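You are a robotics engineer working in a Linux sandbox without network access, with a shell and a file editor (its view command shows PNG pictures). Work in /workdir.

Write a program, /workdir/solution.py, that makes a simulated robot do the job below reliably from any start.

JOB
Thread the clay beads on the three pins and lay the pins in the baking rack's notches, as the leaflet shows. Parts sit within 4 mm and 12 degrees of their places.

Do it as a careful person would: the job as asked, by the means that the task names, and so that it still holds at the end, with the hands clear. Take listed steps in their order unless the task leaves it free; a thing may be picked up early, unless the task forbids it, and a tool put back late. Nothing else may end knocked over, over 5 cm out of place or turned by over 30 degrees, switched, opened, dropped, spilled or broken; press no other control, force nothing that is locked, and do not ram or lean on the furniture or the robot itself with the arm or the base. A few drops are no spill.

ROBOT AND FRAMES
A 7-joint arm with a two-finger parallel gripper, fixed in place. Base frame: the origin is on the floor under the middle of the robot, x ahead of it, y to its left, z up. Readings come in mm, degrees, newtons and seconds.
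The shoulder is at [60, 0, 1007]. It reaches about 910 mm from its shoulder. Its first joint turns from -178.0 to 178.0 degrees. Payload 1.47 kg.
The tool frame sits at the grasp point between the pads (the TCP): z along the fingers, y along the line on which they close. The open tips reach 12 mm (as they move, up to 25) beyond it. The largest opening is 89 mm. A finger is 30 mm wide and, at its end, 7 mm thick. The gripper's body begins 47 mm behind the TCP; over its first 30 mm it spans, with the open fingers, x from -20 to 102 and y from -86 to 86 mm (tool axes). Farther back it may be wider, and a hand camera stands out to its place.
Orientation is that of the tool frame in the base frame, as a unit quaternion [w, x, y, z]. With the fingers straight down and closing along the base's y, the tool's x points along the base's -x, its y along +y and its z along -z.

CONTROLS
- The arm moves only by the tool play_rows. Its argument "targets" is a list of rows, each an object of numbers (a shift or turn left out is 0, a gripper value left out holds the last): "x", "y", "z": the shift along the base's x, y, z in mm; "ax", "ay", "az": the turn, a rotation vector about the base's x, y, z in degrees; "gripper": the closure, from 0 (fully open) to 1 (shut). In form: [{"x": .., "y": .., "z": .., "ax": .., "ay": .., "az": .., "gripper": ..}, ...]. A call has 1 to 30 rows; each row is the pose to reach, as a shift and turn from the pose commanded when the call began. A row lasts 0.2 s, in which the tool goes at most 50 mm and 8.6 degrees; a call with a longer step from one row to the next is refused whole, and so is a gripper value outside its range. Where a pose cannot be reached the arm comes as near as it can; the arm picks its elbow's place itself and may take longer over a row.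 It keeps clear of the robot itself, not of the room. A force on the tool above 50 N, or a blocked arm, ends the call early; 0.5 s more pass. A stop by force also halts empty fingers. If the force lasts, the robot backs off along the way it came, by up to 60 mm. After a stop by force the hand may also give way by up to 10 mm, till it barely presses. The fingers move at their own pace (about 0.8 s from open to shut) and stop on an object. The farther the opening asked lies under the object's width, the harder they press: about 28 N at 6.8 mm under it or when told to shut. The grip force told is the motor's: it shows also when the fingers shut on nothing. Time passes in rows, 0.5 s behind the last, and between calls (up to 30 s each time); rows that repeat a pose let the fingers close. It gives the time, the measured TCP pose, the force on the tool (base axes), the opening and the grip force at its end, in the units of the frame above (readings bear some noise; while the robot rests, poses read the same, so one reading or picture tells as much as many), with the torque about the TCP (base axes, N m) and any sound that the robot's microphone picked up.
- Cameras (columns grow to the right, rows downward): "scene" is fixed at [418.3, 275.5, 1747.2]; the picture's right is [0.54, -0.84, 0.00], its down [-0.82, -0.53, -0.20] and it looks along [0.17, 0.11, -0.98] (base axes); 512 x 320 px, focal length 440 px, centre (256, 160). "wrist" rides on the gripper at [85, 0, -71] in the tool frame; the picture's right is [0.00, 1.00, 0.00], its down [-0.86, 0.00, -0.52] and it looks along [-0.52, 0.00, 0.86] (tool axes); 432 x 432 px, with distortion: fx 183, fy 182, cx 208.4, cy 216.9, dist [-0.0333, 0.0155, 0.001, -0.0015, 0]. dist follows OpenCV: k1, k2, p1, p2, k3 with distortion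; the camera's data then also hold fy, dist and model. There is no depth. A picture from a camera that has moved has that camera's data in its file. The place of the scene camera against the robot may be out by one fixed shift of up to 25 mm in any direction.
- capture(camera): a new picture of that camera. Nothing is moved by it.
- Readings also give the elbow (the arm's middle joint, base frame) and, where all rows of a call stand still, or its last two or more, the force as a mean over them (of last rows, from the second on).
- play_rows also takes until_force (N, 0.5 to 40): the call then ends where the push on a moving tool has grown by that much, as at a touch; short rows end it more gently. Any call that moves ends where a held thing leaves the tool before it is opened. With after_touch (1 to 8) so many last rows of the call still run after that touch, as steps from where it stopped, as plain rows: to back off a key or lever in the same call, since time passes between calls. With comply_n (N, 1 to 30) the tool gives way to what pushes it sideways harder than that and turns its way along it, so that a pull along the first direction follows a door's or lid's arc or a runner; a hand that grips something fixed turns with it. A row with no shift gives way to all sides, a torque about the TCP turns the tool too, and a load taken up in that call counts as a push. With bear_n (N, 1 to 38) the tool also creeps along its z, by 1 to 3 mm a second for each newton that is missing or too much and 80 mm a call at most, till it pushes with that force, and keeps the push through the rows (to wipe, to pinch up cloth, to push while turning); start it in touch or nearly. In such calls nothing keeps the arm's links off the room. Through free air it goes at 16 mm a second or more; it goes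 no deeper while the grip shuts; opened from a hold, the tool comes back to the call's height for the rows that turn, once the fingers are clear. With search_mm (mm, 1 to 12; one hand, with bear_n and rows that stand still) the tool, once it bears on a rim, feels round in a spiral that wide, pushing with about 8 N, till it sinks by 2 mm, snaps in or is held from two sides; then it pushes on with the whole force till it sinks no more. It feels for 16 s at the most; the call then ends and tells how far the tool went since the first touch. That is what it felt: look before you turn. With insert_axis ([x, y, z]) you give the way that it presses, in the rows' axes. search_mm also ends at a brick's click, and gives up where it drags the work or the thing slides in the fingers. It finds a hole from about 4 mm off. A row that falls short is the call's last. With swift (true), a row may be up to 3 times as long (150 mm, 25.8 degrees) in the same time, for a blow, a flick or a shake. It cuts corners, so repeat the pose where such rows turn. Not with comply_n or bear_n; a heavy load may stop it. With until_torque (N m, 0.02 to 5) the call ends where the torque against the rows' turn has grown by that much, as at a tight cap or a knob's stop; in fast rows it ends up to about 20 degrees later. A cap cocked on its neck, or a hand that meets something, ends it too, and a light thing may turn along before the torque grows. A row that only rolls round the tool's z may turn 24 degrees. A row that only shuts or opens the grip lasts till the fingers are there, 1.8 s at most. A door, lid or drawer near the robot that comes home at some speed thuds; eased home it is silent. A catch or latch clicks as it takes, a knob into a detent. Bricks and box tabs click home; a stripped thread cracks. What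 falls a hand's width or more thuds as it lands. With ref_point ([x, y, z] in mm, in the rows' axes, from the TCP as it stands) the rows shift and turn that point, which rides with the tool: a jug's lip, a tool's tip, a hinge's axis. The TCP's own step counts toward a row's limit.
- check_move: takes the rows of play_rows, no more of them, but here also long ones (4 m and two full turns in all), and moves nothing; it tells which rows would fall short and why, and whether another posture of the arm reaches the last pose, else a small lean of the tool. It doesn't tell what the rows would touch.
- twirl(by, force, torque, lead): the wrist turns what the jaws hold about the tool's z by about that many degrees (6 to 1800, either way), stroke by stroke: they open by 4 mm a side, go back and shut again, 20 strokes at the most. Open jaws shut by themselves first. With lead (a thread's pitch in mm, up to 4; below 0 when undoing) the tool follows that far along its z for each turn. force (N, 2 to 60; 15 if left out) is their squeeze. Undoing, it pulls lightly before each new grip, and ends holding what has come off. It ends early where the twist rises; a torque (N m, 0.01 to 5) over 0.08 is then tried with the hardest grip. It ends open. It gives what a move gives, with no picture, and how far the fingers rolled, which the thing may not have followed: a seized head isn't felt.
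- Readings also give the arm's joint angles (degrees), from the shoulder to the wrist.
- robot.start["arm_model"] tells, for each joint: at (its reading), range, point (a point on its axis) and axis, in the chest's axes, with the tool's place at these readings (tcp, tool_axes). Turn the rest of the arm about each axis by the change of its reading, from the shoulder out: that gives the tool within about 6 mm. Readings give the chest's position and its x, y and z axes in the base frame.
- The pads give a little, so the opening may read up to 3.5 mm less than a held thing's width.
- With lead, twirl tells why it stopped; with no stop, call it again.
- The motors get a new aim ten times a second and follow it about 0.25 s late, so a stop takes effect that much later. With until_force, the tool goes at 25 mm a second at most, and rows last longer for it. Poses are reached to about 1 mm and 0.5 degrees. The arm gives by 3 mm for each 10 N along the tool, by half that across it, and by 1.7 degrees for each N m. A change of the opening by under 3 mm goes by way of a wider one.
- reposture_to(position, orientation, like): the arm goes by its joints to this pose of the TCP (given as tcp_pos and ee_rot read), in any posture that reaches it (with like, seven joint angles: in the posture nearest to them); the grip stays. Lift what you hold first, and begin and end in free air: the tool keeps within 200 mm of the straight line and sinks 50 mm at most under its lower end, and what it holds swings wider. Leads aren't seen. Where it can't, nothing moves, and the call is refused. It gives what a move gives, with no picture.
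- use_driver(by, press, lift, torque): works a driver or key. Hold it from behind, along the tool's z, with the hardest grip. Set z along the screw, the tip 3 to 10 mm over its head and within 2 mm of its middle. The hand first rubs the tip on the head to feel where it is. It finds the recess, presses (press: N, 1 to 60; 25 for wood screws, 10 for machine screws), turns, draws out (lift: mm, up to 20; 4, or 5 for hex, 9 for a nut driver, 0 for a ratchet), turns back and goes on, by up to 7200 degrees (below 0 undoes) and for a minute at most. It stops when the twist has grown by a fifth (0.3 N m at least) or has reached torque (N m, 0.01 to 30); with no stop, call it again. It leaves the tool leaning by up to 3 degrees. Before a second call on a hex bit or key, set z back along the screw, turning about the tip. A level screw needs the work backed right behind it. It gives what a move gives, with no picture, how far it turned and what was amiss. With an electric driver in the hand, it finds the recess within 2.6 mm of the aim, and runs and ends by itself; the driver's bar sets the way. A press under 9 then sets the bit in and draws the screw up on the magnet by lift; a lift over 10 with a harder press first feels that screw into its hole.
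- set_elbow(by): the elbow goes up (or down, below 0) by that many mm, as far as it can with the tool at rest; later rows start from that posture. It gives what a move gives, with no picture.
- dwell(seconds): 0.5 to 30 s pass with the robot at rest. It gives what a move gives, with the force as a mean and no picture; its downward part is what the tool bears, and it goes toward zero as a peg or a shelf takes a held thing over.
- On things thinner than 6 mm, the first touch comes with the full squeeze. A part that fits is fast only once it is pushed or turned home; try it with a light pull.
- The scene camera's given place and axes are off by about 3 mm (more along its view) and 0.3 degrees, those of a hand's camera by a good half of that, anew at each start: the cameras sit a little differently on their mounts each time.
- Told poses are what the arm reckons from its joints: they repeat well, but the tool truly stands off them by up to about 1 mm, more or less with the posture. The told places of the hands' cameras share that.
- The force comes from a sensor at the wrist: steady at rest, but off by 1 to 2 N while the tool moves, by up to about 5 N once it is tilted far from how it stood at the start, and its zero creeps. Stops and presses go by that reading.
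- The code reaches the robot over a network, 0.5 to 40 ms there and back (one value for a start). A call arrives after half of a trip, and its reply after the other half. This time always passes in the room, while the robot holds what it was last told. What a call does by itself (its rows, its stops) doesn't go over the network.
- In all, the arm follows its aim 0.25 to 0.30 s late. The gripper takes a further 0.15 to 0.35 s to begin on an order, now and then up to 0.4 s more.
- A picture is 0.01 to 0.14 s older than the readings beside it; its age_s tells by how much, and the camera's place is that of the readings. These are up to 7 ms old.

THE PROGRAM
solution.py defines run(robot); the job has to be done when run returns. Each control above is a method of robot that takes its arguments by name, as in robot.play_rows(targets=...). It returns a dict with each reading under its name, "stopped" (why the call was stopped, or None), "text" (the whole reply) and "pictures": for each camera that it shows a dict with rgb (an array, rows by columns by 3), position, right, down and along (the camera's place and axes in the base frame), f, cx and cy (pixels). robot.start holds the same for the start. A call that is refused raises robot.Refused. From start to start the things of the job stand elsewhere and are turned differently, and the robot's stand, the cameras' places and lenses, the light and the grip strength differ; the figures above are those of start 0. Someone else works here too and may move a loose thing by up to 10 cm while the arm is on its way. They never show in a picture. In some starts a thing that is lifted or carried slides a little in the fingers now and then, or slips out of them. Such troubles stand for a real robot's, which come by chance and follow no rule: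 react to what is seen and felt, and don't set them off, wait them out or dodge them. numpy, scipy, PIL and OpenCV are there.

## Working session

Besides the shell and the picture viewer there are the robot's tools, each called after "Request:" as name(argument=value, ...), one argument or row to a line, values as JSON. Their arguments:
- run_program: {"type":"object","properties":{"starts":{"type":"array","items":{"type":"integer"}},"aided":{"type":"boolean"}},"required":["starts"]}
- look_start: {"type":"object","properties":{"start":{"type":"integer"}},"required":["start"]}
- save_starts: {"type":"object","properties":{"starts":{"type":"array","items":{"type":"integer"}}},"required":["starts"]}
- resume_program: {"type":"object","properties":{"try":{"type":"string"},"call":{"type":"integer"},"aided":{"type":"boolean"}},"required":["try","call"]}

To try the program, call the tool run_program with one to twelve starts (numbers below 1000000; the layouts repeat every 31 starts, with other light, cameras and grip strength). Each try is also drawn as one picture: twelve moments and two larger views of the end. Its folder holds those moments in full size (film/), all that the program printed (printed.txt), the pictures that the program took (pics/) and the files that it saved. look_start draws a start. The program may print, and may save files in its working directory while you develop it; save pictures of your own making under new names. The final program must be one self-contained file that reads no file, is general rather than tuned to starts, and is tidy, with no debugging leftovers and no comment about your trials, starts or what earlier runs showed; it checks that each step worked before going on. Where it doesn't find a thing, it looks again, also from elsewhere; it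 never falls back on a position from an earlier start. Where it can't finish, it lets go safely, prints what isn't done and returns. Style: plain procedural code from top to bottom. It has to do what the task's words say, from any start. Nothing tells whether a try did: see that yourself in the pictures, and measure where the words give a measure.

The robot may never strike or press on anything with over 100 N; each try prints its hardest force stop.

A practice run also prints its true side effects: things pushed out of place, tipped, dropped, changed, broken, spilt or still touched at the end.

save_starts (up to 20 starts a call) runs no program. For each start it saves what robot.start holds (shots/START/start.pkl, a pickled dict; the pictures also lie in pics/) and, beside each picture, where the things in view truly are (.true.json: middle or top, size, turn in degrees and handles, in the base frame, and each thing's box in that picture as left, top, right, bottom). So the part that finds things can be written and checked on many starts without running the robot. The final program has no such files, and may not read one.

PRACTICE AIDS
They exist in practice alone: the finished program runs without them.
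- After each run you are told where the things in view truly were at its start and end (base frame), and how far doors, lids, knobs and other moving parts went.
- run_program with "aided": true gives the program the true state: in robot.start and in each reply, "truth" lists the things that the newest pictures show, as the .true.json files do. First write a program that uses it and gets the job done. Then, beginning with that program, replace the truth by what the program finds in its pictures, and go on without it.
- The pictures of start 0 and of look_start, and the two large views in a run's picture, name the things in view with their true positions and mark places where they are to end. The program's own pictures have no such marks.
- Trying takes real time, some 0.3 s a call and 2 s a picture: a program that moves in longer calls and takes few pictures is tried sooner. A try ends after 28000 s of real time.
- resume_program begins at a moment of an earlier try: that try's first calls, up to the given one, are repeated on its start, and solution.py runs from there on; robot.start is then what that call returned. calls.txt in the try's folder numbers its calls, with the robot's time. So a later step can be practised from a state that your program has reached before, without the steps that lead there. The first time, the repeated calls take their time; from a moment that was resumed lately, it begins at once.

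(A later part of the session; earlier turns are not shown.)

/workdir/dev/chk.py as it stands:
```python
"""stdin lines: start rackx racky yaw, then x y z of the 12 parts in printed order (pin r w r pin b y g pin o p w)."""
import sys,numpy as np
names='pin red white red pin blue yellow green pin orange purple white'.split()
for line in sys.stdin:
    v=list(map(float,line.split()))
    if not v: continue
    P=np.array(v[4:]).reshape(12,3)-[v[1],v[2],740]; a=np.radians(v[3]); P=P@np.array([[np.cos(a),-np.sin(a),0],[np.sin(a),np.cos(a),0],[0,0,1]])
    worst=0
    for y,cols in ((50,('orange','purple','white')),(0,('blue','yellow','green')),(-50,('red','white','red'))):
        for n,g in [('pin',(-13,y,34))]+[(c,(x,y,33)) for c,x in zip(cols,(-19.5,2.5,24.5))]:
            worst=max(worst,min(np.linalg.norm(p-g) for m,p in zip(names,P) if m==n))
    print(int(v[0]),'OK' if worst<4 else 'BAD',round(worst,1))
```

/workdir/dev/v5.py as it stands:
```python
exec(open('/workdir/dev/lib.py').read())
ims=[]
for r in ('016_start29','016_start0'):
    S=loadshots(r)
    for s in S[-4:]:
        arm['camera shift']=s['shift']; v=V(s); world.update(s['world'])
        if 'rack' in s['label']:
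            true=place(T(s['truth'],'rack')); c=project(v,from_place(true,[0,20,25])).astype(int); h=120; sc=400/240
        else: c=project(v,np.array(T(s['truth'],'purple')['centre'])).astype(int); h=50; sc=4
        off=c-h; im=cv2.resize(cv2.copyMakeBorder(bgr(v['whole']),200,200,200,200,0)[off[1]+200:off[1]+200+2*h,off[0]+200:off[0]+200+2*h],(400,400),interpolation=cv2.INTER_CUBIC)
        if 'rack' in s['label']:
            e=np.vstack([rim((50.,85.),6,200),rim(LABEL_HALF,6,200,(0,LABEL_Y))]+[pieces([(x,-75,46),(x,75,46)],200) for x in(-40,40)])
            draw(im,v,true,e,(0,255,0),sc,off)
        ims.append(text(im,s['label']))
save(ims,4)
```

Request:
run_program(
  starts=[253,254,255,256,257,258,259,260,261,262,263,264],
)

```text
start 253: the program ran to its end; ended at 602 s after 456 calls; force stops 0; side effects: none; picture: runs/054_start253/film.png
truly, at the start (base frame, mm): steel baking rack middle [606.0, -107.0, 763.0], turned 72.0 degrees; baking pin middle [605.0, 48.0, 818.0], turned -103.0 degrees; red clay bead middle [770.0, -226.0, 750.0], turned -129.0 degrees; white clay bead middle [642.0, -365.0, 750.0], turned 3.0 degrees; red clay bead middle [783.0, -112.0, 750.0], turned -130.0 degrees; baking pin middle [653.0, 37.0, 818.0], turned -103.0 degrees; blue clay bead middle [618.0, -325.0, 750.0], turned -136.0 degrees; yellow clay bead middle [437.0, -168.0, 750.0], turned -92.0 degrees; green clay bead middle [739.0, -159.0, 750.0], turned 164.0 degrees; baking pin middle [702.0, 25.0, 818.0], turned -103.0 degrees; orange clay bead middle [686.0, -225.0, 750.0], turned 58.0 degrees; purple clay bead middle [561.0, -212.0, 750.0], turned 47.0 degrees; white clay bead middle [679.0, -314.0, 750.0], turned 0.0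 degrees
truly, at the end (base frame, mm): steel baking rack middle [606.0, -107.0, 763.0], turned 72.0 degrees; baking pin middle [555.0, -103.0, 774.0], turned -18.0 degrees; red clay bead middle [647.0, -141.0, 773.0], turned -18.0 degrees; white clay bead middle [566.0, -69.0, 773.0], turned -18.0 degrees; red clay bead middle [661.0, -99.0, 773.0], turned -19.0 degrees; baking pin middle [602.0, -119.0, 774.0], turned -18.0 degrees; blue clay bead middle [599.0, -125.0, 773.0], turned -18.0 degrees; yellow clay bead middle [607.0, -104.0, 773.0], turned -18.0 degrees; green clay bead middle [613.0, -84.0, 773.0], turned 162.0 degrees; baking pin middle [650.0, -133.0, 774.0], turned -18.0 degrees; orange clay bead middle [552.0, -111.0, 773.0], turned 162.0 degrees; purple clay bead middle [560.0, -88.0, 773.0], turned 162.0 degrees; white clay bead middle [654.0, -118.0, 773.0], turned -18.0 degrees; drilled pin block middle [653.0, 37.0, 754.0], turned -103.0 degrees
Done: the pin with orange, purple, white in its notches
Done: the pin with blue, yellow, green in its notches
Done: the pin with red, white, red in its notches

start 254: the program ran to its end; ended at 583 s after 460 calls; force stops 0; side effects: none; picture: runs/054_start254/film.png
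truly, at the start (base frame, mm): steel baking rack middle [608.0, -221.0, 763.0], turned 167.0 degrees; baking pin middle [579.0, -73.0, 818.0], turned -63.0 degrees; red clay bead middle [464.0, -133.0, 750.0], turned 34.0 degrees; white clay bead middle [580.0, -348.0, 750.0], turned -153.0 degrees; red clay bead middle [376.0, -121.0, 750.0], turned -92.0 degrees; baking pin middle [624.0, -51.0, 818.0], turned -63.0 degrees; blue clay bead middle [485.0, -234.0, 750.0], turned 92.0 degrees; yellow clay bead middle [419.0, -309.0, 750.0], turned 94.0 degrees; green clay bead middle [562.0, -412.0, 750.0], turned -140.0 degrees; baking pin middle [668.0, -28.0, 818.0], turned -63.0 degrees; orange clay bead middle [640.0, -385.0, 750.0], turned 150.0 degrees; purple clay bead middle [505.0, -45.0, 750.0], turned -18.0 degrees; white clay bead middle [502.0, -333.0, 750.0], turned -40.0 degrees; drilled pin block middle [624.0, -51.0, 754.0], turned -63.0 degrees
truly, at the end (base frame, mm): steel baking rack middle [608.0, -221.0, 763.0], turned 167.0 degrees; baking pin middle [608.0, -273.0, 774.0], turned 77.0 degrees; red clay bead middle [639.0, -178.0, 773.0], turned -103.0 degrees; white clay bead middle [615.0, -172.0, 773.0], turned 77.0 degrees; red clay bead middle [596.0, -168.0, 773.0], turned 77.0 degrees; baking pin middle [619.0, -224.0, 774.0], turned 77.0 degrees; blue clay bead middle [628.0, -226.0, 773.0], turned -103.0 degrees; yellow clay bead middle [604.0, -221.0, 773.0], turned -103.0 degrees; green clay bead middle [585.0, -216.0, 773.0], turned 77.0 degrees; baking pin middle [630.0, -175.0, 774.0], turned 77.0 degrees; orange clay bead middle [617.0, -275.0, 773.0], turned -103.0 degrees; purple clay bead middle [593.0, -270.0,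 773.0], turned -103.0 degrees; white clay bead middle [573.0, -265.0, 773.0], turned 77.0 degrees; drilled pin block middle [624.0, -51.0, 754.0], turned -63.0 degrees; bead leaflet middle [853.0, -147.0, 873.0], turned -89.0 degrees; medium red clay log middle [625.0, 157.0, 760.0], turned 40.0 degrees
Done: the pin with orange, purple, white in its notches
Done: the pin with blue, yellow, green in its notches
Done: the pin with red, white, red in its notches

start 255: the program ran to its end; ended at 588 s after 442 calls; force stops 0; side effects: none; picture: runs/054_start255/film.png
truly, at the start (base frame, mm): steel baking rack middle [581.0, -122.0, 763.0], turned -179.0 degrees; baking pin middle [564.0, 58.0, 818.0], turned -96.0 degrees; red clay bead middle [394.0, -242.0, 750.0], turned -105.0 degrees; white clay bead middle [669.0, -282.0, 750.0], turned -77.0 degrees; red clay bead middle [433.0, -162.0, 750.0], turned 39.0 degrees; baking pin middle [614.0, 53.0, 818.0], turned -96.0 degrees; blue clay bead middle [680.0, -58.0, 750.0], turned 54.0 degrees; yellow clay bead middle [664.0, -351.0, 750.0], turned 110.0 degrees; green clay bead middle [533.0, -289.0, 750.0], turned 176.0 degrees; baking pin middle [664.0, 48.0, 818.0], turned -96.0 degrees; orange clay bead middle [605.0, -432.0, 750.0], turned -49.0 degrees; purple clay bead middle [607.0, -274.0, 750.0], turned -25.0 degrees; white clay bead middle [693.0, -124.0, 750.0], turned -134.0 degrees; drilled pin block middle [614.0, 53.0, 754.0], turned -96.0 degrees; medium red clay log middle [625.0, 208.0, 760.0], turned 40.0 degrees; dark green clay log middle [541.0, 259.0, 760.0], turned -110.0 degrees
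truly, at the end (base frame, mm): steel baking rack middle [534.0, -77.0, 763.0], turned 179.0 degrees; baking pin middle [545.0, -127.0, 774.0], turned 89.0 degrees; red clay bead middle [556.0, -27.0, 773.0], turned 89.0 degrees; white clay bead middle [509.0, -126.0, 773.0], turned 89.0 degrees; red clay bead middle [510.0, -26.0, 773.0], turned -91.0 degrees; baking pin middle [545.0, -77.0, 774.0], turned 89.0 degrees; blue clay bead middle [554.0, -77.0, 773.0], turned -91.0 degrees; yellow clay bead middle [530.0, -76.0, 773.0], turned -91.0 degrees; green clay bead middle [510.0, -76.0, 773.0], turned 88.0 degrees; baking pin middle [547.0, -27.0, 774.0], turned 89.0 degrees; orange clay bead middle [554.0, -127.0, 773.0], turned 89.0 degrees; purple clay bead middle [529.0, -127.0, 773.0], turned 89.0 degrees; white clay bead middle [530.0, -26.0, 773.0], turned 89.0 degrees; drilled pin block middle [614.0, 54.0, 754.0], turned -97.0 degrees; bead leaflet middle [867.0, -178.0, 873.0], turned -90.0 degrees
Done: the pin with orange, purple, white in its notches
Done: the pin with blue, yellow, green in its notches
Done: the pin with red, white, red in its notches

start 256: the program ran to its end; ended at 578 s after 440 calls; force stops 0; side effects: none; picture: runs/054_start256/film.png
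truly, at the start (base frame, mm): steel baking rack middle [685.0, -131.0, 763.0], turned -77.0 degrees; baking pin middle [615.0, 2.0, 818.0], turned -64.0 degrees; red clay bead middle [629.0, -279.0, 750.0], turned -46.0 degrees; white clay bead middle [611.0, -340.0, 750.0], turned 152.0 degrees; red clay bead middle [805.0, -341.0, 750.0], turned 101.0 degrees; baking pin middle [660.0, 24.0, 818.0], turned -64.0 degrees; blue clay bead middle [698.0, -438.0, 750.0], turned 19.0 degrees; yellow clay bead middle [679.0, -290.0, 750.0], turned -84.0 degrees; green clay bead middle [600.0, -226.0, 750.0], turned -174.0 degrees; baking pin middle [705.0, 45.0, 818.0], turned -64.0 degrees; orange clay bead middle [730.0, -230.0, 750.0], turned 22.0 degrees; purple clay bead middle [493.0, -261.0, 750.0], turned -67.0 degrees; white clay bead middle [490.0, -178.0, 750.0], turned 132.0 degrees
truly, at the end (base frame, mm): steel baking rack middle [684.0, -130.0, 763.0], turned -77.0 degrees; baking pin middle [729.0, -106.0, 774.0], turned -167.0 degrees; red clay bead middle [630.0, -120.0, 773.0], turned -167.0 degrees; white clay bead middle [738.0, -141.0, 773.0], turned 13.0 degrees; red clay bead middle [640.0, -164.0, 773.0], turned 13.0 degrees; baking pin middle [681.0, -117.0, 774.0], turned -168.0 degrees; blue clay bead middle [679.0, -109.0, 773.0], turned 12.0 degrees; yellow clay bead middle [685.0, -133.0, 773.0], turned -168.0 degrees; green clay bead middle [689.0, -153.0, 773.0], turned 12.0 degrees; baking pin middle [632.0, -128.0, 774.0], turned -167.0 degrees; orange clay bead middle [728.0, -100.0, 773.0], turned 13.0 degrees; purple clay bead middle [733.0, -122.0, 773.0], turned -167.0 degrees; white clay bead middle [636.0, -144.0, 773.0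], turned 13.0 degrees; drilled pin block middle [658.0, 26.0, 754.0], turned -62.0 degrees; bead leaflet middle [907.0, -86.0, 873.0], turned -91.0 degrees
Done: the pin with orange, purple, white in its notches
Done: the pin with blue, yellow, green in its notches
Done: the pin with red, white, red in its notches

start 257: the program ran to its end; ended at 607 s after 467 calls; force stops 0; side effects: none; picture: runs/054_start257/film.png
truly, at the start (base frame, mm): steel baking rack middle [701.0, -57.0, 763.0], turned -82.0 degrees; baking pin middle [661.0, 61.0, 818.0], turned -88.0 degrees; red clay bead middle [660.0, -220.0, 750.0], turned -27.0 degrees; white clay bead middle [568.0, 115.0, 750.0], turned 48.0 degrees; red clay bead middle [683.0, -173.0, 750.0], turned -137.0 degrees; baking pin middle [711.0, 63.0, 818.0], turned -88.0 degrees; blue clay bead middle [576.0, -7.0, 750.0], turned 19.0 degrees; yellow clay bead middle [485.0, -66.0, 750.0], turned -30.0 degrees; green clay bead middle [674.0, -305.0, 750.0], turned -84.0 degrees; baking pin middle [761.0, 64.0, 818.0], turned -88.0 degrees; orange clay bead middle [783.0, -240.0, 750.0], turned 20.0 degrees; purple clay bead middle [459.0, -198.0, 750.0], turned 173.0 degrees; white clay bead middle [614.0, -310.0, 750.0], turned 94.0 degrees; drilled pin block middle [711.0, 63.0, 754.0], turned -88.0 degrees; dark green clay log middle [591.0, 359.0, 760.0], turned -110.0 degrees; medium red clay log middle [675.0, 308.0, 760.0], turned 40.0 degrees
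truly, at the end (base frame, mm): steel baking rack middle [701.0, -57.0, 763.0], turned -82.0 degrees; baking pin middle [749.0, -37.0, 774.0], turned -172.0 degrees; red clay bead middle [650.0, -46.0, 773.0], turned -172.0 degrees; white clay bead middle [755.0, -73.0, 773.0], turned 9.0 degrees; red clay bead middle [656.0, -88.0, 773.0], turned 8.0 degrees; baking pin middle [700.0, -45.0, 774.0], turned -172.0 degrees; blue clay bead middle [699.0, -36.0, 773.0], turned -172.0 degrees; yellow clay bead middle [702.0, -60.0, 773.0], turned -172.0 degrees; green clay bead middle [705.0, -80.0, 773.0], turned -172.0 degrees; baking pin middle [651.0, -52.0, 774.0], turned -172.0 degrees; orange clay bead middle [749.0, -31.0, 773.0], turned 9.0 degrees; purple clay bead middle [752.0, -53.0, 773.0], turned 9.0 degrees; white clay bead middle [653.0, -68.0, 773.0], turned 9.0 degrees; drilled pin block middle [711.0, 62.0, 754.0], turned -88.0 degrees; bead leaflet middle [915.0, -4.0, 873.0], turned -90.0 degrees
Done: the pin with orange, purple, white in its notches
Done: the pin with blue, yellow, green in its notches
Done: the pin with red, white, red in its notches

start 258: the program ran to its end; ended at 573 s after 426 calls; force stops 0; side effects: none; picture: runs/054_start258/film.png
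truly, at the start (base frame, mm): steel baking rack middle [433.0, -83.0, 763.0], turned 144.0 degrees; baking pin middle [572.0, 85.0, 818.0], turned -76.0 degrees; red clay bead middle [626.0, -9.0, 750.0], turned 84.0 degrees; white clay bead middle [553.0, -189.0, 750.0], turned -119.0 degrees; red clay bead middle [668.0, -60.0, 750.0], turned -92.0 degrees; baking pin middle [621.0, 97.0, 818.0], turned -76.0 degrees; blue clay bead middle [598.0, -93.0, 750.0], turned 87.0 degrees; yellow clay bead middle [627.0, -276.0, 750.0], turned 113.0 degrees; green clay bead middle [676.0, -246.0, 750.0], turned -80.0 degrees; baking pin middle [669.0, 109.0, 818.0], turned -76.0 degrees; orange clay bead middle [739.0, -215.0, 750.0], turned -77.0 degrees; purple clay bead middle [692.0, -14.0, 750.0], turned 27.0 degrees; white clay bead middle [590.0, -332.0, 750.0], turned -90.0 degrees
truly, at the end (base frame, mm): steel baking rack middle [433.0, -83.0, 763.0], turned 144.0 degrees; baking pin middle [413.0, -130.0, 774.0], turned 54.0 degrees; red clay bead middle [480.0, -55.0, 773.0], turned -126.0 degrees; white clay bead middle [385.0, -110.0, 773.0], turned 54.0 degrees; red clay bead middle [443.0, -28.0, 773.0], turned 54.0 degrees; baking pin middle [443.0, -91.0, 774.0], turned 54.0 degrees; blue clay bead middle [451.0, -96.0, 773.0], turned -126.0 degrees; yellow clay bead middle [431.0, -81.0, 773.0], turned -126.0 degrees; green clay bead middle [414.0, -69.0, 773.0], turned 54.0 degrees; baking pin middle [473.0, -50.0, 774.0], turned 54.0 degrees; orange clay bead middle [420.0, -135.0, 773.0], turned 54.0 degrees; purple clay bead middle [401.0, -121.0, 773.0], turned -126.0 degrees; white clay bead middle [459.0, -40.0, 773.0], turned 54.0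 degrees; drilled pin block middle [621.0, 97.0, 754.0], turned -76.0 degrees; bead leaflet middle [876.0, -85.0, 873.0], turned -90.0 degrees
Done: the pin with orange, purple, white in its notches
Done: the pin with blue, yellow, green in its notches
Done: the pin with red, white, red in its notches

start 259: the program ran to its end; ended at 581 s after 434 calls; force stops 0; side effects: none; picture: runs/054_start259/film.png
truly, at the start (base frame, mm): steel baking rack middle [607.0, -209.0, 763.0], turned -99.0 degrees; baking pin middle [618.0, -10.0, 818.0], turned -72.0 degrees; red clay bead middle [515.0, -438.0, 750.0], turned 153.0 degrees; white clay bead middle [470.0, -281.0, 750.0], turned 63.0 degrees; red clay bead middle [706.0, -356.0, 750.0], turned 38.0 degrees; baking pin middle [665.0, 5.0, 818.0], turned -72.0 degrees; blue clay bead middle [741.0, -169.0, 750.0], turned 108.0 degrees; yellow clay bead middle [467.0, -192.0, 750.0], turned 151.0 degrees; green clay bead middle [542.0, -382.0, 750.0], turned -146.0 degrees; baking pin middle [713.0, 20.0, 818.0], turned -72.0 degrees; orange clay bead middle [493.0, -92.0, 750.0], turned -31.0 degrees; purple clay bead middle [613.0, -451.0, 750.0], turned -36.0 degrees; white clay bead middle [634.0, -91.0, 750.0], turned -173.0 degrees; drilled pin block middle [665.0, 5.0, 754.0], turned -72.0 degrees; medium red clay log middle [625.0, 158.0, 760.0], turned 40.0 degrees; dark green clay log middle [541.0, 209.0, 760.0], turned -110.0 degrees
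truly, at the end (base frame, mm): steel baking rack middle [607.0, -209.0, 763.0], turned -99.0 degrees; baking pin middle [659.0, -205.0, 774.0], turned 171.0 degrees; red clay bead middle [562.0, -181.0, 773.0], turned -9.0 degrees; white clay bead middle [558.0, -205.0, 773.0], turned -9.0 degrees; red clay bead middle [555.0, -225.0, 773.0], turned -9.0 degrees; baking pin middle [610.0, -197.0, 774.0], turned 171.0 degrees; blue clay bead middle [611.0, -188.0, 773.0], turned -9.0 degrees; yellow clay bead middle [607.0, -212.0, 773.0], turned -9.0 degrees; green clay bead middle [604.0, -232.0, 773.0], turned 171.0 degrees; baking pin middle [560.0, -190.0, 774.0], turned 171.0 degrees; orange clay bead middle [660.0, -198.0, 773.0], turned 171.0 degrees; purple clay bead middle [657.0, -221.0, 773.0], turned 171.0 degrees; white clay bead middle [653.0, -240.0, 773.0], turned -9.0 degrees; drilled pin block middle [666.0, 5.0, 754.0], turned -72.0 degrees; bead leaflet middle [879.0, -217.0, 873.0], turned -89.0 degrees; medium red clay log middle [625.0, 158.0, 760.0], turned 40.0 degrees
Done: the pin with orange, purple, white in its notches
Done: the pin with blue, yellow, green in its notches
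Done: the pin with red, white, red in its notches

start 260: the program ran to its end; ended at 543 s after 405 calls; force stops 0; side effects: none; picture: runs/054_start260/film.png
truly, at the start (base frame, mm): steel baking rack middle [494.0, -123.0, 763.0], turned 165.0 degrees; baking pin middle [667.0, -104.0, 818.0], turned -89.0 degrees; red clay bead middle [611.0, -201.0, 750.0], turned -106.0 degrees; white clay bead middle [631.0, -271.0, 750.0], turned 180.0 degrees; red clay bead middle [735.0, -362.0, 750.0], turned -89.0 degrees; baking pin middle [717.0, -103.0, 818.0], turned -89.0 degrees; blue clay bead middle [527.0, -414.0, 750.0], turned 102.0 degrees; yellow clay bead middle [774.0, -213.0, 750.0], turned 175.0 degrees; green clay bead middle [618.0, -405.0, 750.0], turned -123.0 degrees; baking pin middle [767.0, -102.0, 818.0], turned -89.0 degrees; orange clay bead middle [475.0, -470.0, 750.0], turned 0.0 degrees; purple clay bead middle [438.0, -298.0, 750.0], turned 113.0 degrees; white clay bead middle [538.0, -536.0, 750.0], turned 174.0 degrees; dark green clay log middle [591.0, 159.0, 760.0], turned -110.0 degrees; small red clay log middle [563.0, 258.0, 760.0], turned -35.0 degrees; cream clay log middle [563.0, 331.0, 760.0], turned -120.0 degrees
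truly, at the end (base frame, mm): steel baking rack middle [495.0, -123.0, 763.0], turned 165.0 degrees; baking pin middle [492.0, -175.0, 774.0], turned 75.0 degrees; red clay bead middle [485.0, -69.0, 773.0], turned 75.0 degrees; white clay bead middle [504.0, -74.0, 773.0], turned -105.0 degrees; red clay bead middle [527.0, -81.0, 773.0], turned 74.0 degrees; baking pin middle [506.0, -127.0, 774.0], turned 75.0 degrees; blue clay bead middle [515.0, -129.0, 773.0], turned -106.0 degrees; yellow clay bead middle [491.0, -123.0, 773.0], turned -105.0 degrees; green clay bead middle [471.0, -117.0, 773.0], turned 75.0 degrees; baking pin middle [518.0, -78.0, 774.0], turned 75.0 degrees; orange clay bead middle [501.0, -177.0, 773.0], turned -105.0 degrees; purple clay bead middle [478.0, -171.0, 773.0], turned -105.0 degrees; white clay bead middle [459.0, -165.0, 773.0], turned 75.0 degrees; drilled pin block middle [717.0, -103.0, 754.0], turned -89.0 degrees; medium red clay log middle [675.0, 108.0, 760.0], turned 40.0 degrees
Done: the pin with orange, purple, white in its notches
Done: the pin with blue, yellow, green in its notches
Done: the pin with red, white, red in its notches

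start 261: the program ran to its end; ended at 574 s after 432 calls; force stops 0; side effects: none; picture: runs/054_start261/film.png
truly, at the start (base frame, mm): steel baking rack middle [622.0, -185.0, 763.0], turned -90.0 degrees; baking pin middle [591.0, -40.0, 818.0], turned -78.0 degrees; red clay bead middle [572.0, -275.0, 750.0], turned 120.0 degrees; white clay bead middle [426.0, -413.0, 750.0], turned 87.0 degrees; red clay bead middle [700.0, -508.0, 750.0], turned 55.0 degrees; baking pin middle [640.0, -30.0, 818.0], turned -78.0 degrees; blue clay bead middle [470.0, -157.0, 750.0], turned -120.0 degrees; yellow clay bead middle [523.0, -90.0, 750.0], turned 30.0 degrees; green clay bead middle [574.0, -108.0, 750.0], turned -168.0 degrees; baking pin middle [689.0, -20.0, 818.0], turned -78.0 degrees; orange clay bead middle [631.0, -358.0, 750.0], turned 174.0 degrees; purple clay bead middle [567.0, -358.0, 750.0], turned -30.0 degrees; white clay bead middle [508.0, -412.0, 750.0], turned 33.0 degrees; drilled pin block middle [640.0, -30.0, 754.0], turned -78.0 degrees
truly, at the end (base frame, mm): steel baking rack middle [622.0, -183.0, 763.0], turned -90.0 degrees; baking pin middle [672.0, -172.0, 774.0], turned 180.0 degrees; red clay bead middle [572.0, -161.0, 773.0], turned 0.0 degrees; white clay bead middle [572.0, -186.0, 773.0], turned 0.0 degrees; red clay bead middle [572.0, -206.0, 773.0], turned 0.0 degrees; baking pin middle [622.0, -172.0, 774.0], turned 180.0 degrees; blue clay bead middle [622.0, -163.0, 773.0], turned 180.0 degrees; yellow clay bead middle [622.0, -187.0, 773.0], turned 0.0 degrees; green clay bead middle [622.0, -207.0, 773.0], turned 180.0 degrees; baking pin middle [572.0, -170.0, 774.0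], turned 180.0 degrees; orange clay bead middle [672.0, -163.0, 773.0], turned 0.0 degrees; purple clay bead middle [672.0, -187.0, 773.0], turned 180.0 degrees; white clay bead middle [672.0, -207.0, 773.0], turned 0.0 degrees; drilled pin block middle [640.0, -30.0, 754.0], turned -78.0 degrees; bead leaflet middle [875.0, -179.0, 873.0], turned -87.0 degrees; medium red clay log middle [625.0, 158.0, 760.0], turned 40.0 degrees
Done: the pin with orange, purple, white in its notches
Done: the pin with blue, yellow, green in its notches
Done: the pin with red, white, red in its notches

start 262: the program ran to its end; ended at 595 s after 455 calls; force stops 0; side effects: none; picture: runs/054_start262/film.png
truly, at the start (base frame, mm): steel baking rack middle [616.0, -213.0, 763.0], turned 87.0 degrees; baking pin middle [587.0, 52.0, 818.0], turned -96.0 degrees; red clay bead middle [408.0, -80.0, 750.0], turned 83.0 degrees; white clay bead middle [652.0, -340.0, 750.0], turned 121.0 degrees; red clay bead middle [483.0, -146.0, 750.0], turned 136.0 degrees; baking pin middle [637.0, 47.0, 818.0], turned -96.0 degrees; blue clay bead middle [480.0, -225.0, 750.0], turned 101.0 degrees; yellow clay bead middle [598.0, -325.0, 750.0], turned 16.0 degrees; green clay bead middle [611.0, -75.0, 750.0], turned 69.0 degrees; baking pin middle [686.0, 41.0, 818.0], turned -96.0 degrees; orange clay bead middle [619.0, -116.0, 750.0], turned 178.0 degrees; purple clay bead middle [450.0, -418.0, 750.0], turned 85.0 degrees; white clay bead middle [738.0, -120.0, 750.0], turned -83.0 degrees
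truly, at the end (base frame, mm): steel baking rack middle [616.0, -213.0, 763.0], turned 88.0 degrees; baking pin middle [565.0, -222.0, 774.0], turned -3.0 degrees; red clay bead middle [665.0, -236.0, 773.0], turned 177.0 degrees; white clay bead middle [666.0, -213.0, 773.0], turned 177.0 degrees; red clay bead middle [667.0, -192.0, 773.0], turned 177.0 degrees; baking pin middle [615.0, -225.0, 774.0], turned -2.0 degrees; blue clay bead middle [615.0, -234.0, 773.0], turned 178.0 degrees; yellow clay bead middle [616.0, -210.0, 773.0], turned -2.0 degrees; green clay bead middle [617.0, -190.0, 773.0], turned 178.0 degrees; baking pin middle [665.0, -227.0, 774.0], turned -3.0 degrees; orange clay bead middle [565.0, -231.0, 773.0], turned -3.0 degrees; purple clay bead middle [566.0, -207.0, 773.0], turned 178.0 degrees; white clay bead middle [567.0, -187.0, 773.0], turned -2.0 degrees; drilled pin block middle [637.0, 47.0, 754.0], turned -96.0 degrees; bead leaflet middle [873.0, -142.0, 873.0], turned -91.0 degrees
Done: the pin with orange, purple, white in its notches
Done: the pin with blue, yellow, green in its notches
Done: the pin with red, white, red in its notches

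start 263: the program ran to its end; ended at 582 s after 441 calls; force stops 0; side effects: none; picture: runs/054_start263/film.png
truly, at the start (base frame, mm): steel baking rack middle [613.0, -174.0, 763.0], turned -3.0 degrees; baking pin middle [623.0, 49.0, 818.0], turned -109.0 degrees; red clay bead middle [726.0, -326.0, 750.0], turned -122.0 degrees; white clay bead middle [451.0, -181.0, 750.0], turned 177.0 degrees; red clay bead middle [630.0, -350.0, 750.0], turned -121.0 degrees; baking pin middle [670.0, 33.0, 818.0], turned -109.0 degrees; blue clay bead middle [503.0, -150.0, 750.0], turned 172.0 degrees; yellow clay bead middle [723.0, -128.0, 750.0], turned 23.0 degrees; green clay bead middle [708.0, -223.0, 750.0], turned 30.0 degrees; baking pin middle [717.0, 17.0, 818.0], turned -109.0 degrees; orange clay bead middle [739.0, -68.0, 750.0], turned 165.0 degrees; purple clay bead middle [443.0, -237.0, 750.0], turned -169.0 degrees; white clay bead middle [495.0, -280.0, 750.0], turned -91.0 degrees
truly, at the end (base frame, mm): steel baking rack middle [611.0, -174.0, 763.0], turned -3.0 degrees; baking pin middle [601.0, -123.0, 774.0], turned -93.0 degrees; red clay bead middle [588.0, -223.0, 773.0], turned -93.0 degrees; white clay bead middle [611.0, -224.0, 773.0], turned 87.0 degrees; red clay bead middle [631.0, -225.0, 773.0], turned -93.0 degrees; baking pin middle [598.0, -174.0, 774.0], turned -93.0 degrees; blue clay bead middle [591.0, -173.0, 773.0], turned 87.0 degrees; yellow clay bead middle [614.0, -174.0, 773.0], turned 87.0 degrees; green clay bead middle [634.0, -175.0, 773.0], turned 87.0 degrees; baking pin middle [597.0, -223.0, 774.0], turned -93.0 degrees; orange clay bead middle [594.0, -123.0,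 773.0], turned 87.0 degrees; purple clay bead middle [617.0, -124.0, 773.0], turned -93.0 degrees; white clay bead middle [637.0, -126.0, 773.0], turned -93.0 degrees; drilled pin block middle [670.0, 33.0, 754.0], turned -109.0 degrees; bead leaflet middle [876.0, -135.0, 873.0], turned -90.0 degrees
Done: the pin with orange, purple, white in its notches
Done: the pin with blue, yellow, green in its notches
Done: the pin with red, white, red in its notches

start 264: the program ran to its end; ended at 542 s after 411 calls; force stops 0; side effects: none; picture: runs/054_start264/film.png
truly, at the start (base frame, mm): steel baking rack middle [674.0, -213.0, 763.0], turned -95.0 degrees; baking pin middle [628.0, -60.0, 818.0], turned -91.0 degrees; red clay bead middle [689.0, 23.0, 750.0], turned 80.0 degrees; white clay bead middle [594.0, -361.0, 750.0], turned -171.0 degrees; red clay bead middle [458.0, -161.0, 750.0], turned -107.0 degrees; baking pin middle [678.0, -61.0, 818.0], turned -91.0 degrees; blue clay bead middle [597.0, -318.0, 750.0], turned -159.0 degrees; yellow clay bead middle [553.0, -353.0, 750.0], turned 90.0 degrees; green clay bead middle [672.0, -313.0, 750.0], turned -35.0 degrees; baking pin middle [728.0, -62.0, 818.0], turned -91.0 degrees; orange clay bead middle [716.0, -359.0, 750.0], turned -98.0 degrees; purple clay bead middle [427.0, -291.0, 750.0], turned -94.0 degrees; white clay bead middle [501.0, -239.0, 750.0], turned -151.0 degrees; dark green clay log middle [541.0, 209.0, 760.0], turned -110.0 degrees; medium red clay log middle [625.0, 158.0, 760.0], turned 40.0 degrees; drilled pin block middle [678.0, -61.0, 754.0], turned -91.0 degrees
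truly, at the end (base frame, mm): steel baking rack middle [674.0, -213.0, 763.0], turned -95.0 degrees; baking pin middle [726.0, -205.0, 774.0], turned 175.0 degrees; red clay bead middle [627.0, -188.0, 773.0], turned -6.0 degrees; white clay bead middle [624.0, -212.0, 773.0], turned 175.0 degrees; red clay bead middle [622.0, -232.0, 773.0], turned 175.0 degrees; baking pin middle [676.0, -201.0, 774.0], turned 175.0 degrees; blue clay bead middle [677.0, -192.0, 773.0], turned 175.0 degrees; yellow clay bead middle [675.0, -216.0, 773.0], turned -5.0 degrees; green clay bead middle [673.0, -236.0, 773.0], turned 175.0 degrees; baking pin middle [626.0, -197.0, 774.0], turned 174.0 degrees; orange clay bead middle [726.0, -196.0, 773.0], turned 175.0 degrees; purple clay bead middle [724.0, -221.0, 773.0], turned 175.0 degrees; white clay bead middle [723.0, -241.0, 773.0], turned 175.0 degrees; drilled pin block middle [679.0, -62.0, 754.0], turned -91.0 degrees; bead leaflet middle [876.0, -185.0, 873.0], turned -90.0 degrees; medium red clay log middle [625.0, 158.0, 760.0], turned 40.0 degrees
Done: the pin with orange, purple, white in its notches
Done: the pin with blue, yellow, green in its notches
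Done: the pin with red, white, red in its notches
```

```bash
cd /workdir && cat > dev/end054.txt <<'E'
253 606 -107 72 555 -103 774 647 -141 773 566 -69 773 661 -99 773 602 -119 774 599 -125 773 607 -104 773 613 -84 773 650 -133 774 552 -111 773 560 -88 773 654 -118 773
254 608 -221 167 608 -273 774 639 -178 773 615 -172 773 596 -168 773 619 -224 774 628 -226 773 604 -221 773 585 -216 773 630 -175 774 617 -275 773 593 -270 773 573 -265 773
255 534 -77 179 545 -127 774 556 -27 773 509 -126 773 510 -26 773 545 -77 774 554 -77 773 530 -76 773 510 -76 773 547 -27 774 554 -127 773 529 -127 773 530 -26 773
256 684 -130 -77 729 -106 774 630 -120 773 738 -141 773 640 -164 773 681 -117 774 679 -109 773 685 -133 773 689 -153 773 632 -128 774 728 -100 773 733 -122 773 636 -144 773
257 701 -57 -82 749 -37 774 650 -46 773 755 -73 773 656 -88 773 700 -45 774 699 -36 773 702 -60 773 705 -80 773 651 -52 774 749 -31 773 752 -53 773 653 -68 773
258 433 -83 144 413 -130 774 480 -55 773 385 -110 773 443 -28 773 443 -91 774 451 -96 773 431 -81 773 414 -69 773 473 -50 774 420 -135 773 401 -121 773 459 -40 773
259 607 -209 -99 659 -205 774 562 -181 773 558 -205 773 555 -225 773 610 -197 774 611 -188 773 607 -212 773 604 -232 773 560 -190 774 660 -198 773 657 -221 773 653 -240 773
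260 495 -123 165 492 -175 774 485 -69 773 504 -74 773 527 -81 773 506 -127 774 515 -129 773 491 -123 773 471 -117 773 518 -78 774 501 -177 773 478 -171 773 459 -165 773
261 622 -183 -90 672 -172 774 572 -161 773 572 -186 773 572 -206 773 622 -172 774 622 -163 773 622 -187 773 622 -207 773 572 -170 774 672 -163 773 672 -187 773 672 -207 773
262 616 -213 88 565 -222 774 665 -236 773 666 -213 773 667 -192 773 615 -225 774 615 -234 773 616 -210 773 617 -190 773 665 -227 774 565 -231 773 566 -207 773 567 -187 773
263 611 -174 -3 601 -123 774 588 -223 773 611 -224 773 631 -225 773 598 -174 774 591 -173 773 614 -174 773 634 -175 773 597 -223 774 594 -123 773 617 -124 773 637 -126 773
264 674 -213 -95 726 -205 774 627 -188 773 624 -212 773 622 -232 773 676 -201 774 677 -192 773 675 -216 773 673 -236 773 626 -197 774 726 -196 773 724 -221 773 723 -241 773
E
python3 dev/chk.py < dev/end054.txt; cmp solution.py keep/v5.py && echo same
```

```text
253 OK 2.1
254 OK 1.9
255 OK 2.6
256 OK 2.4
257 OK 2.0
258 OK 2.7
259 OK 2.0
260 OK 2.6
261 OK 2.5
262 OK 2.3
263 OK 1.9
264 OK 2.0
same
```

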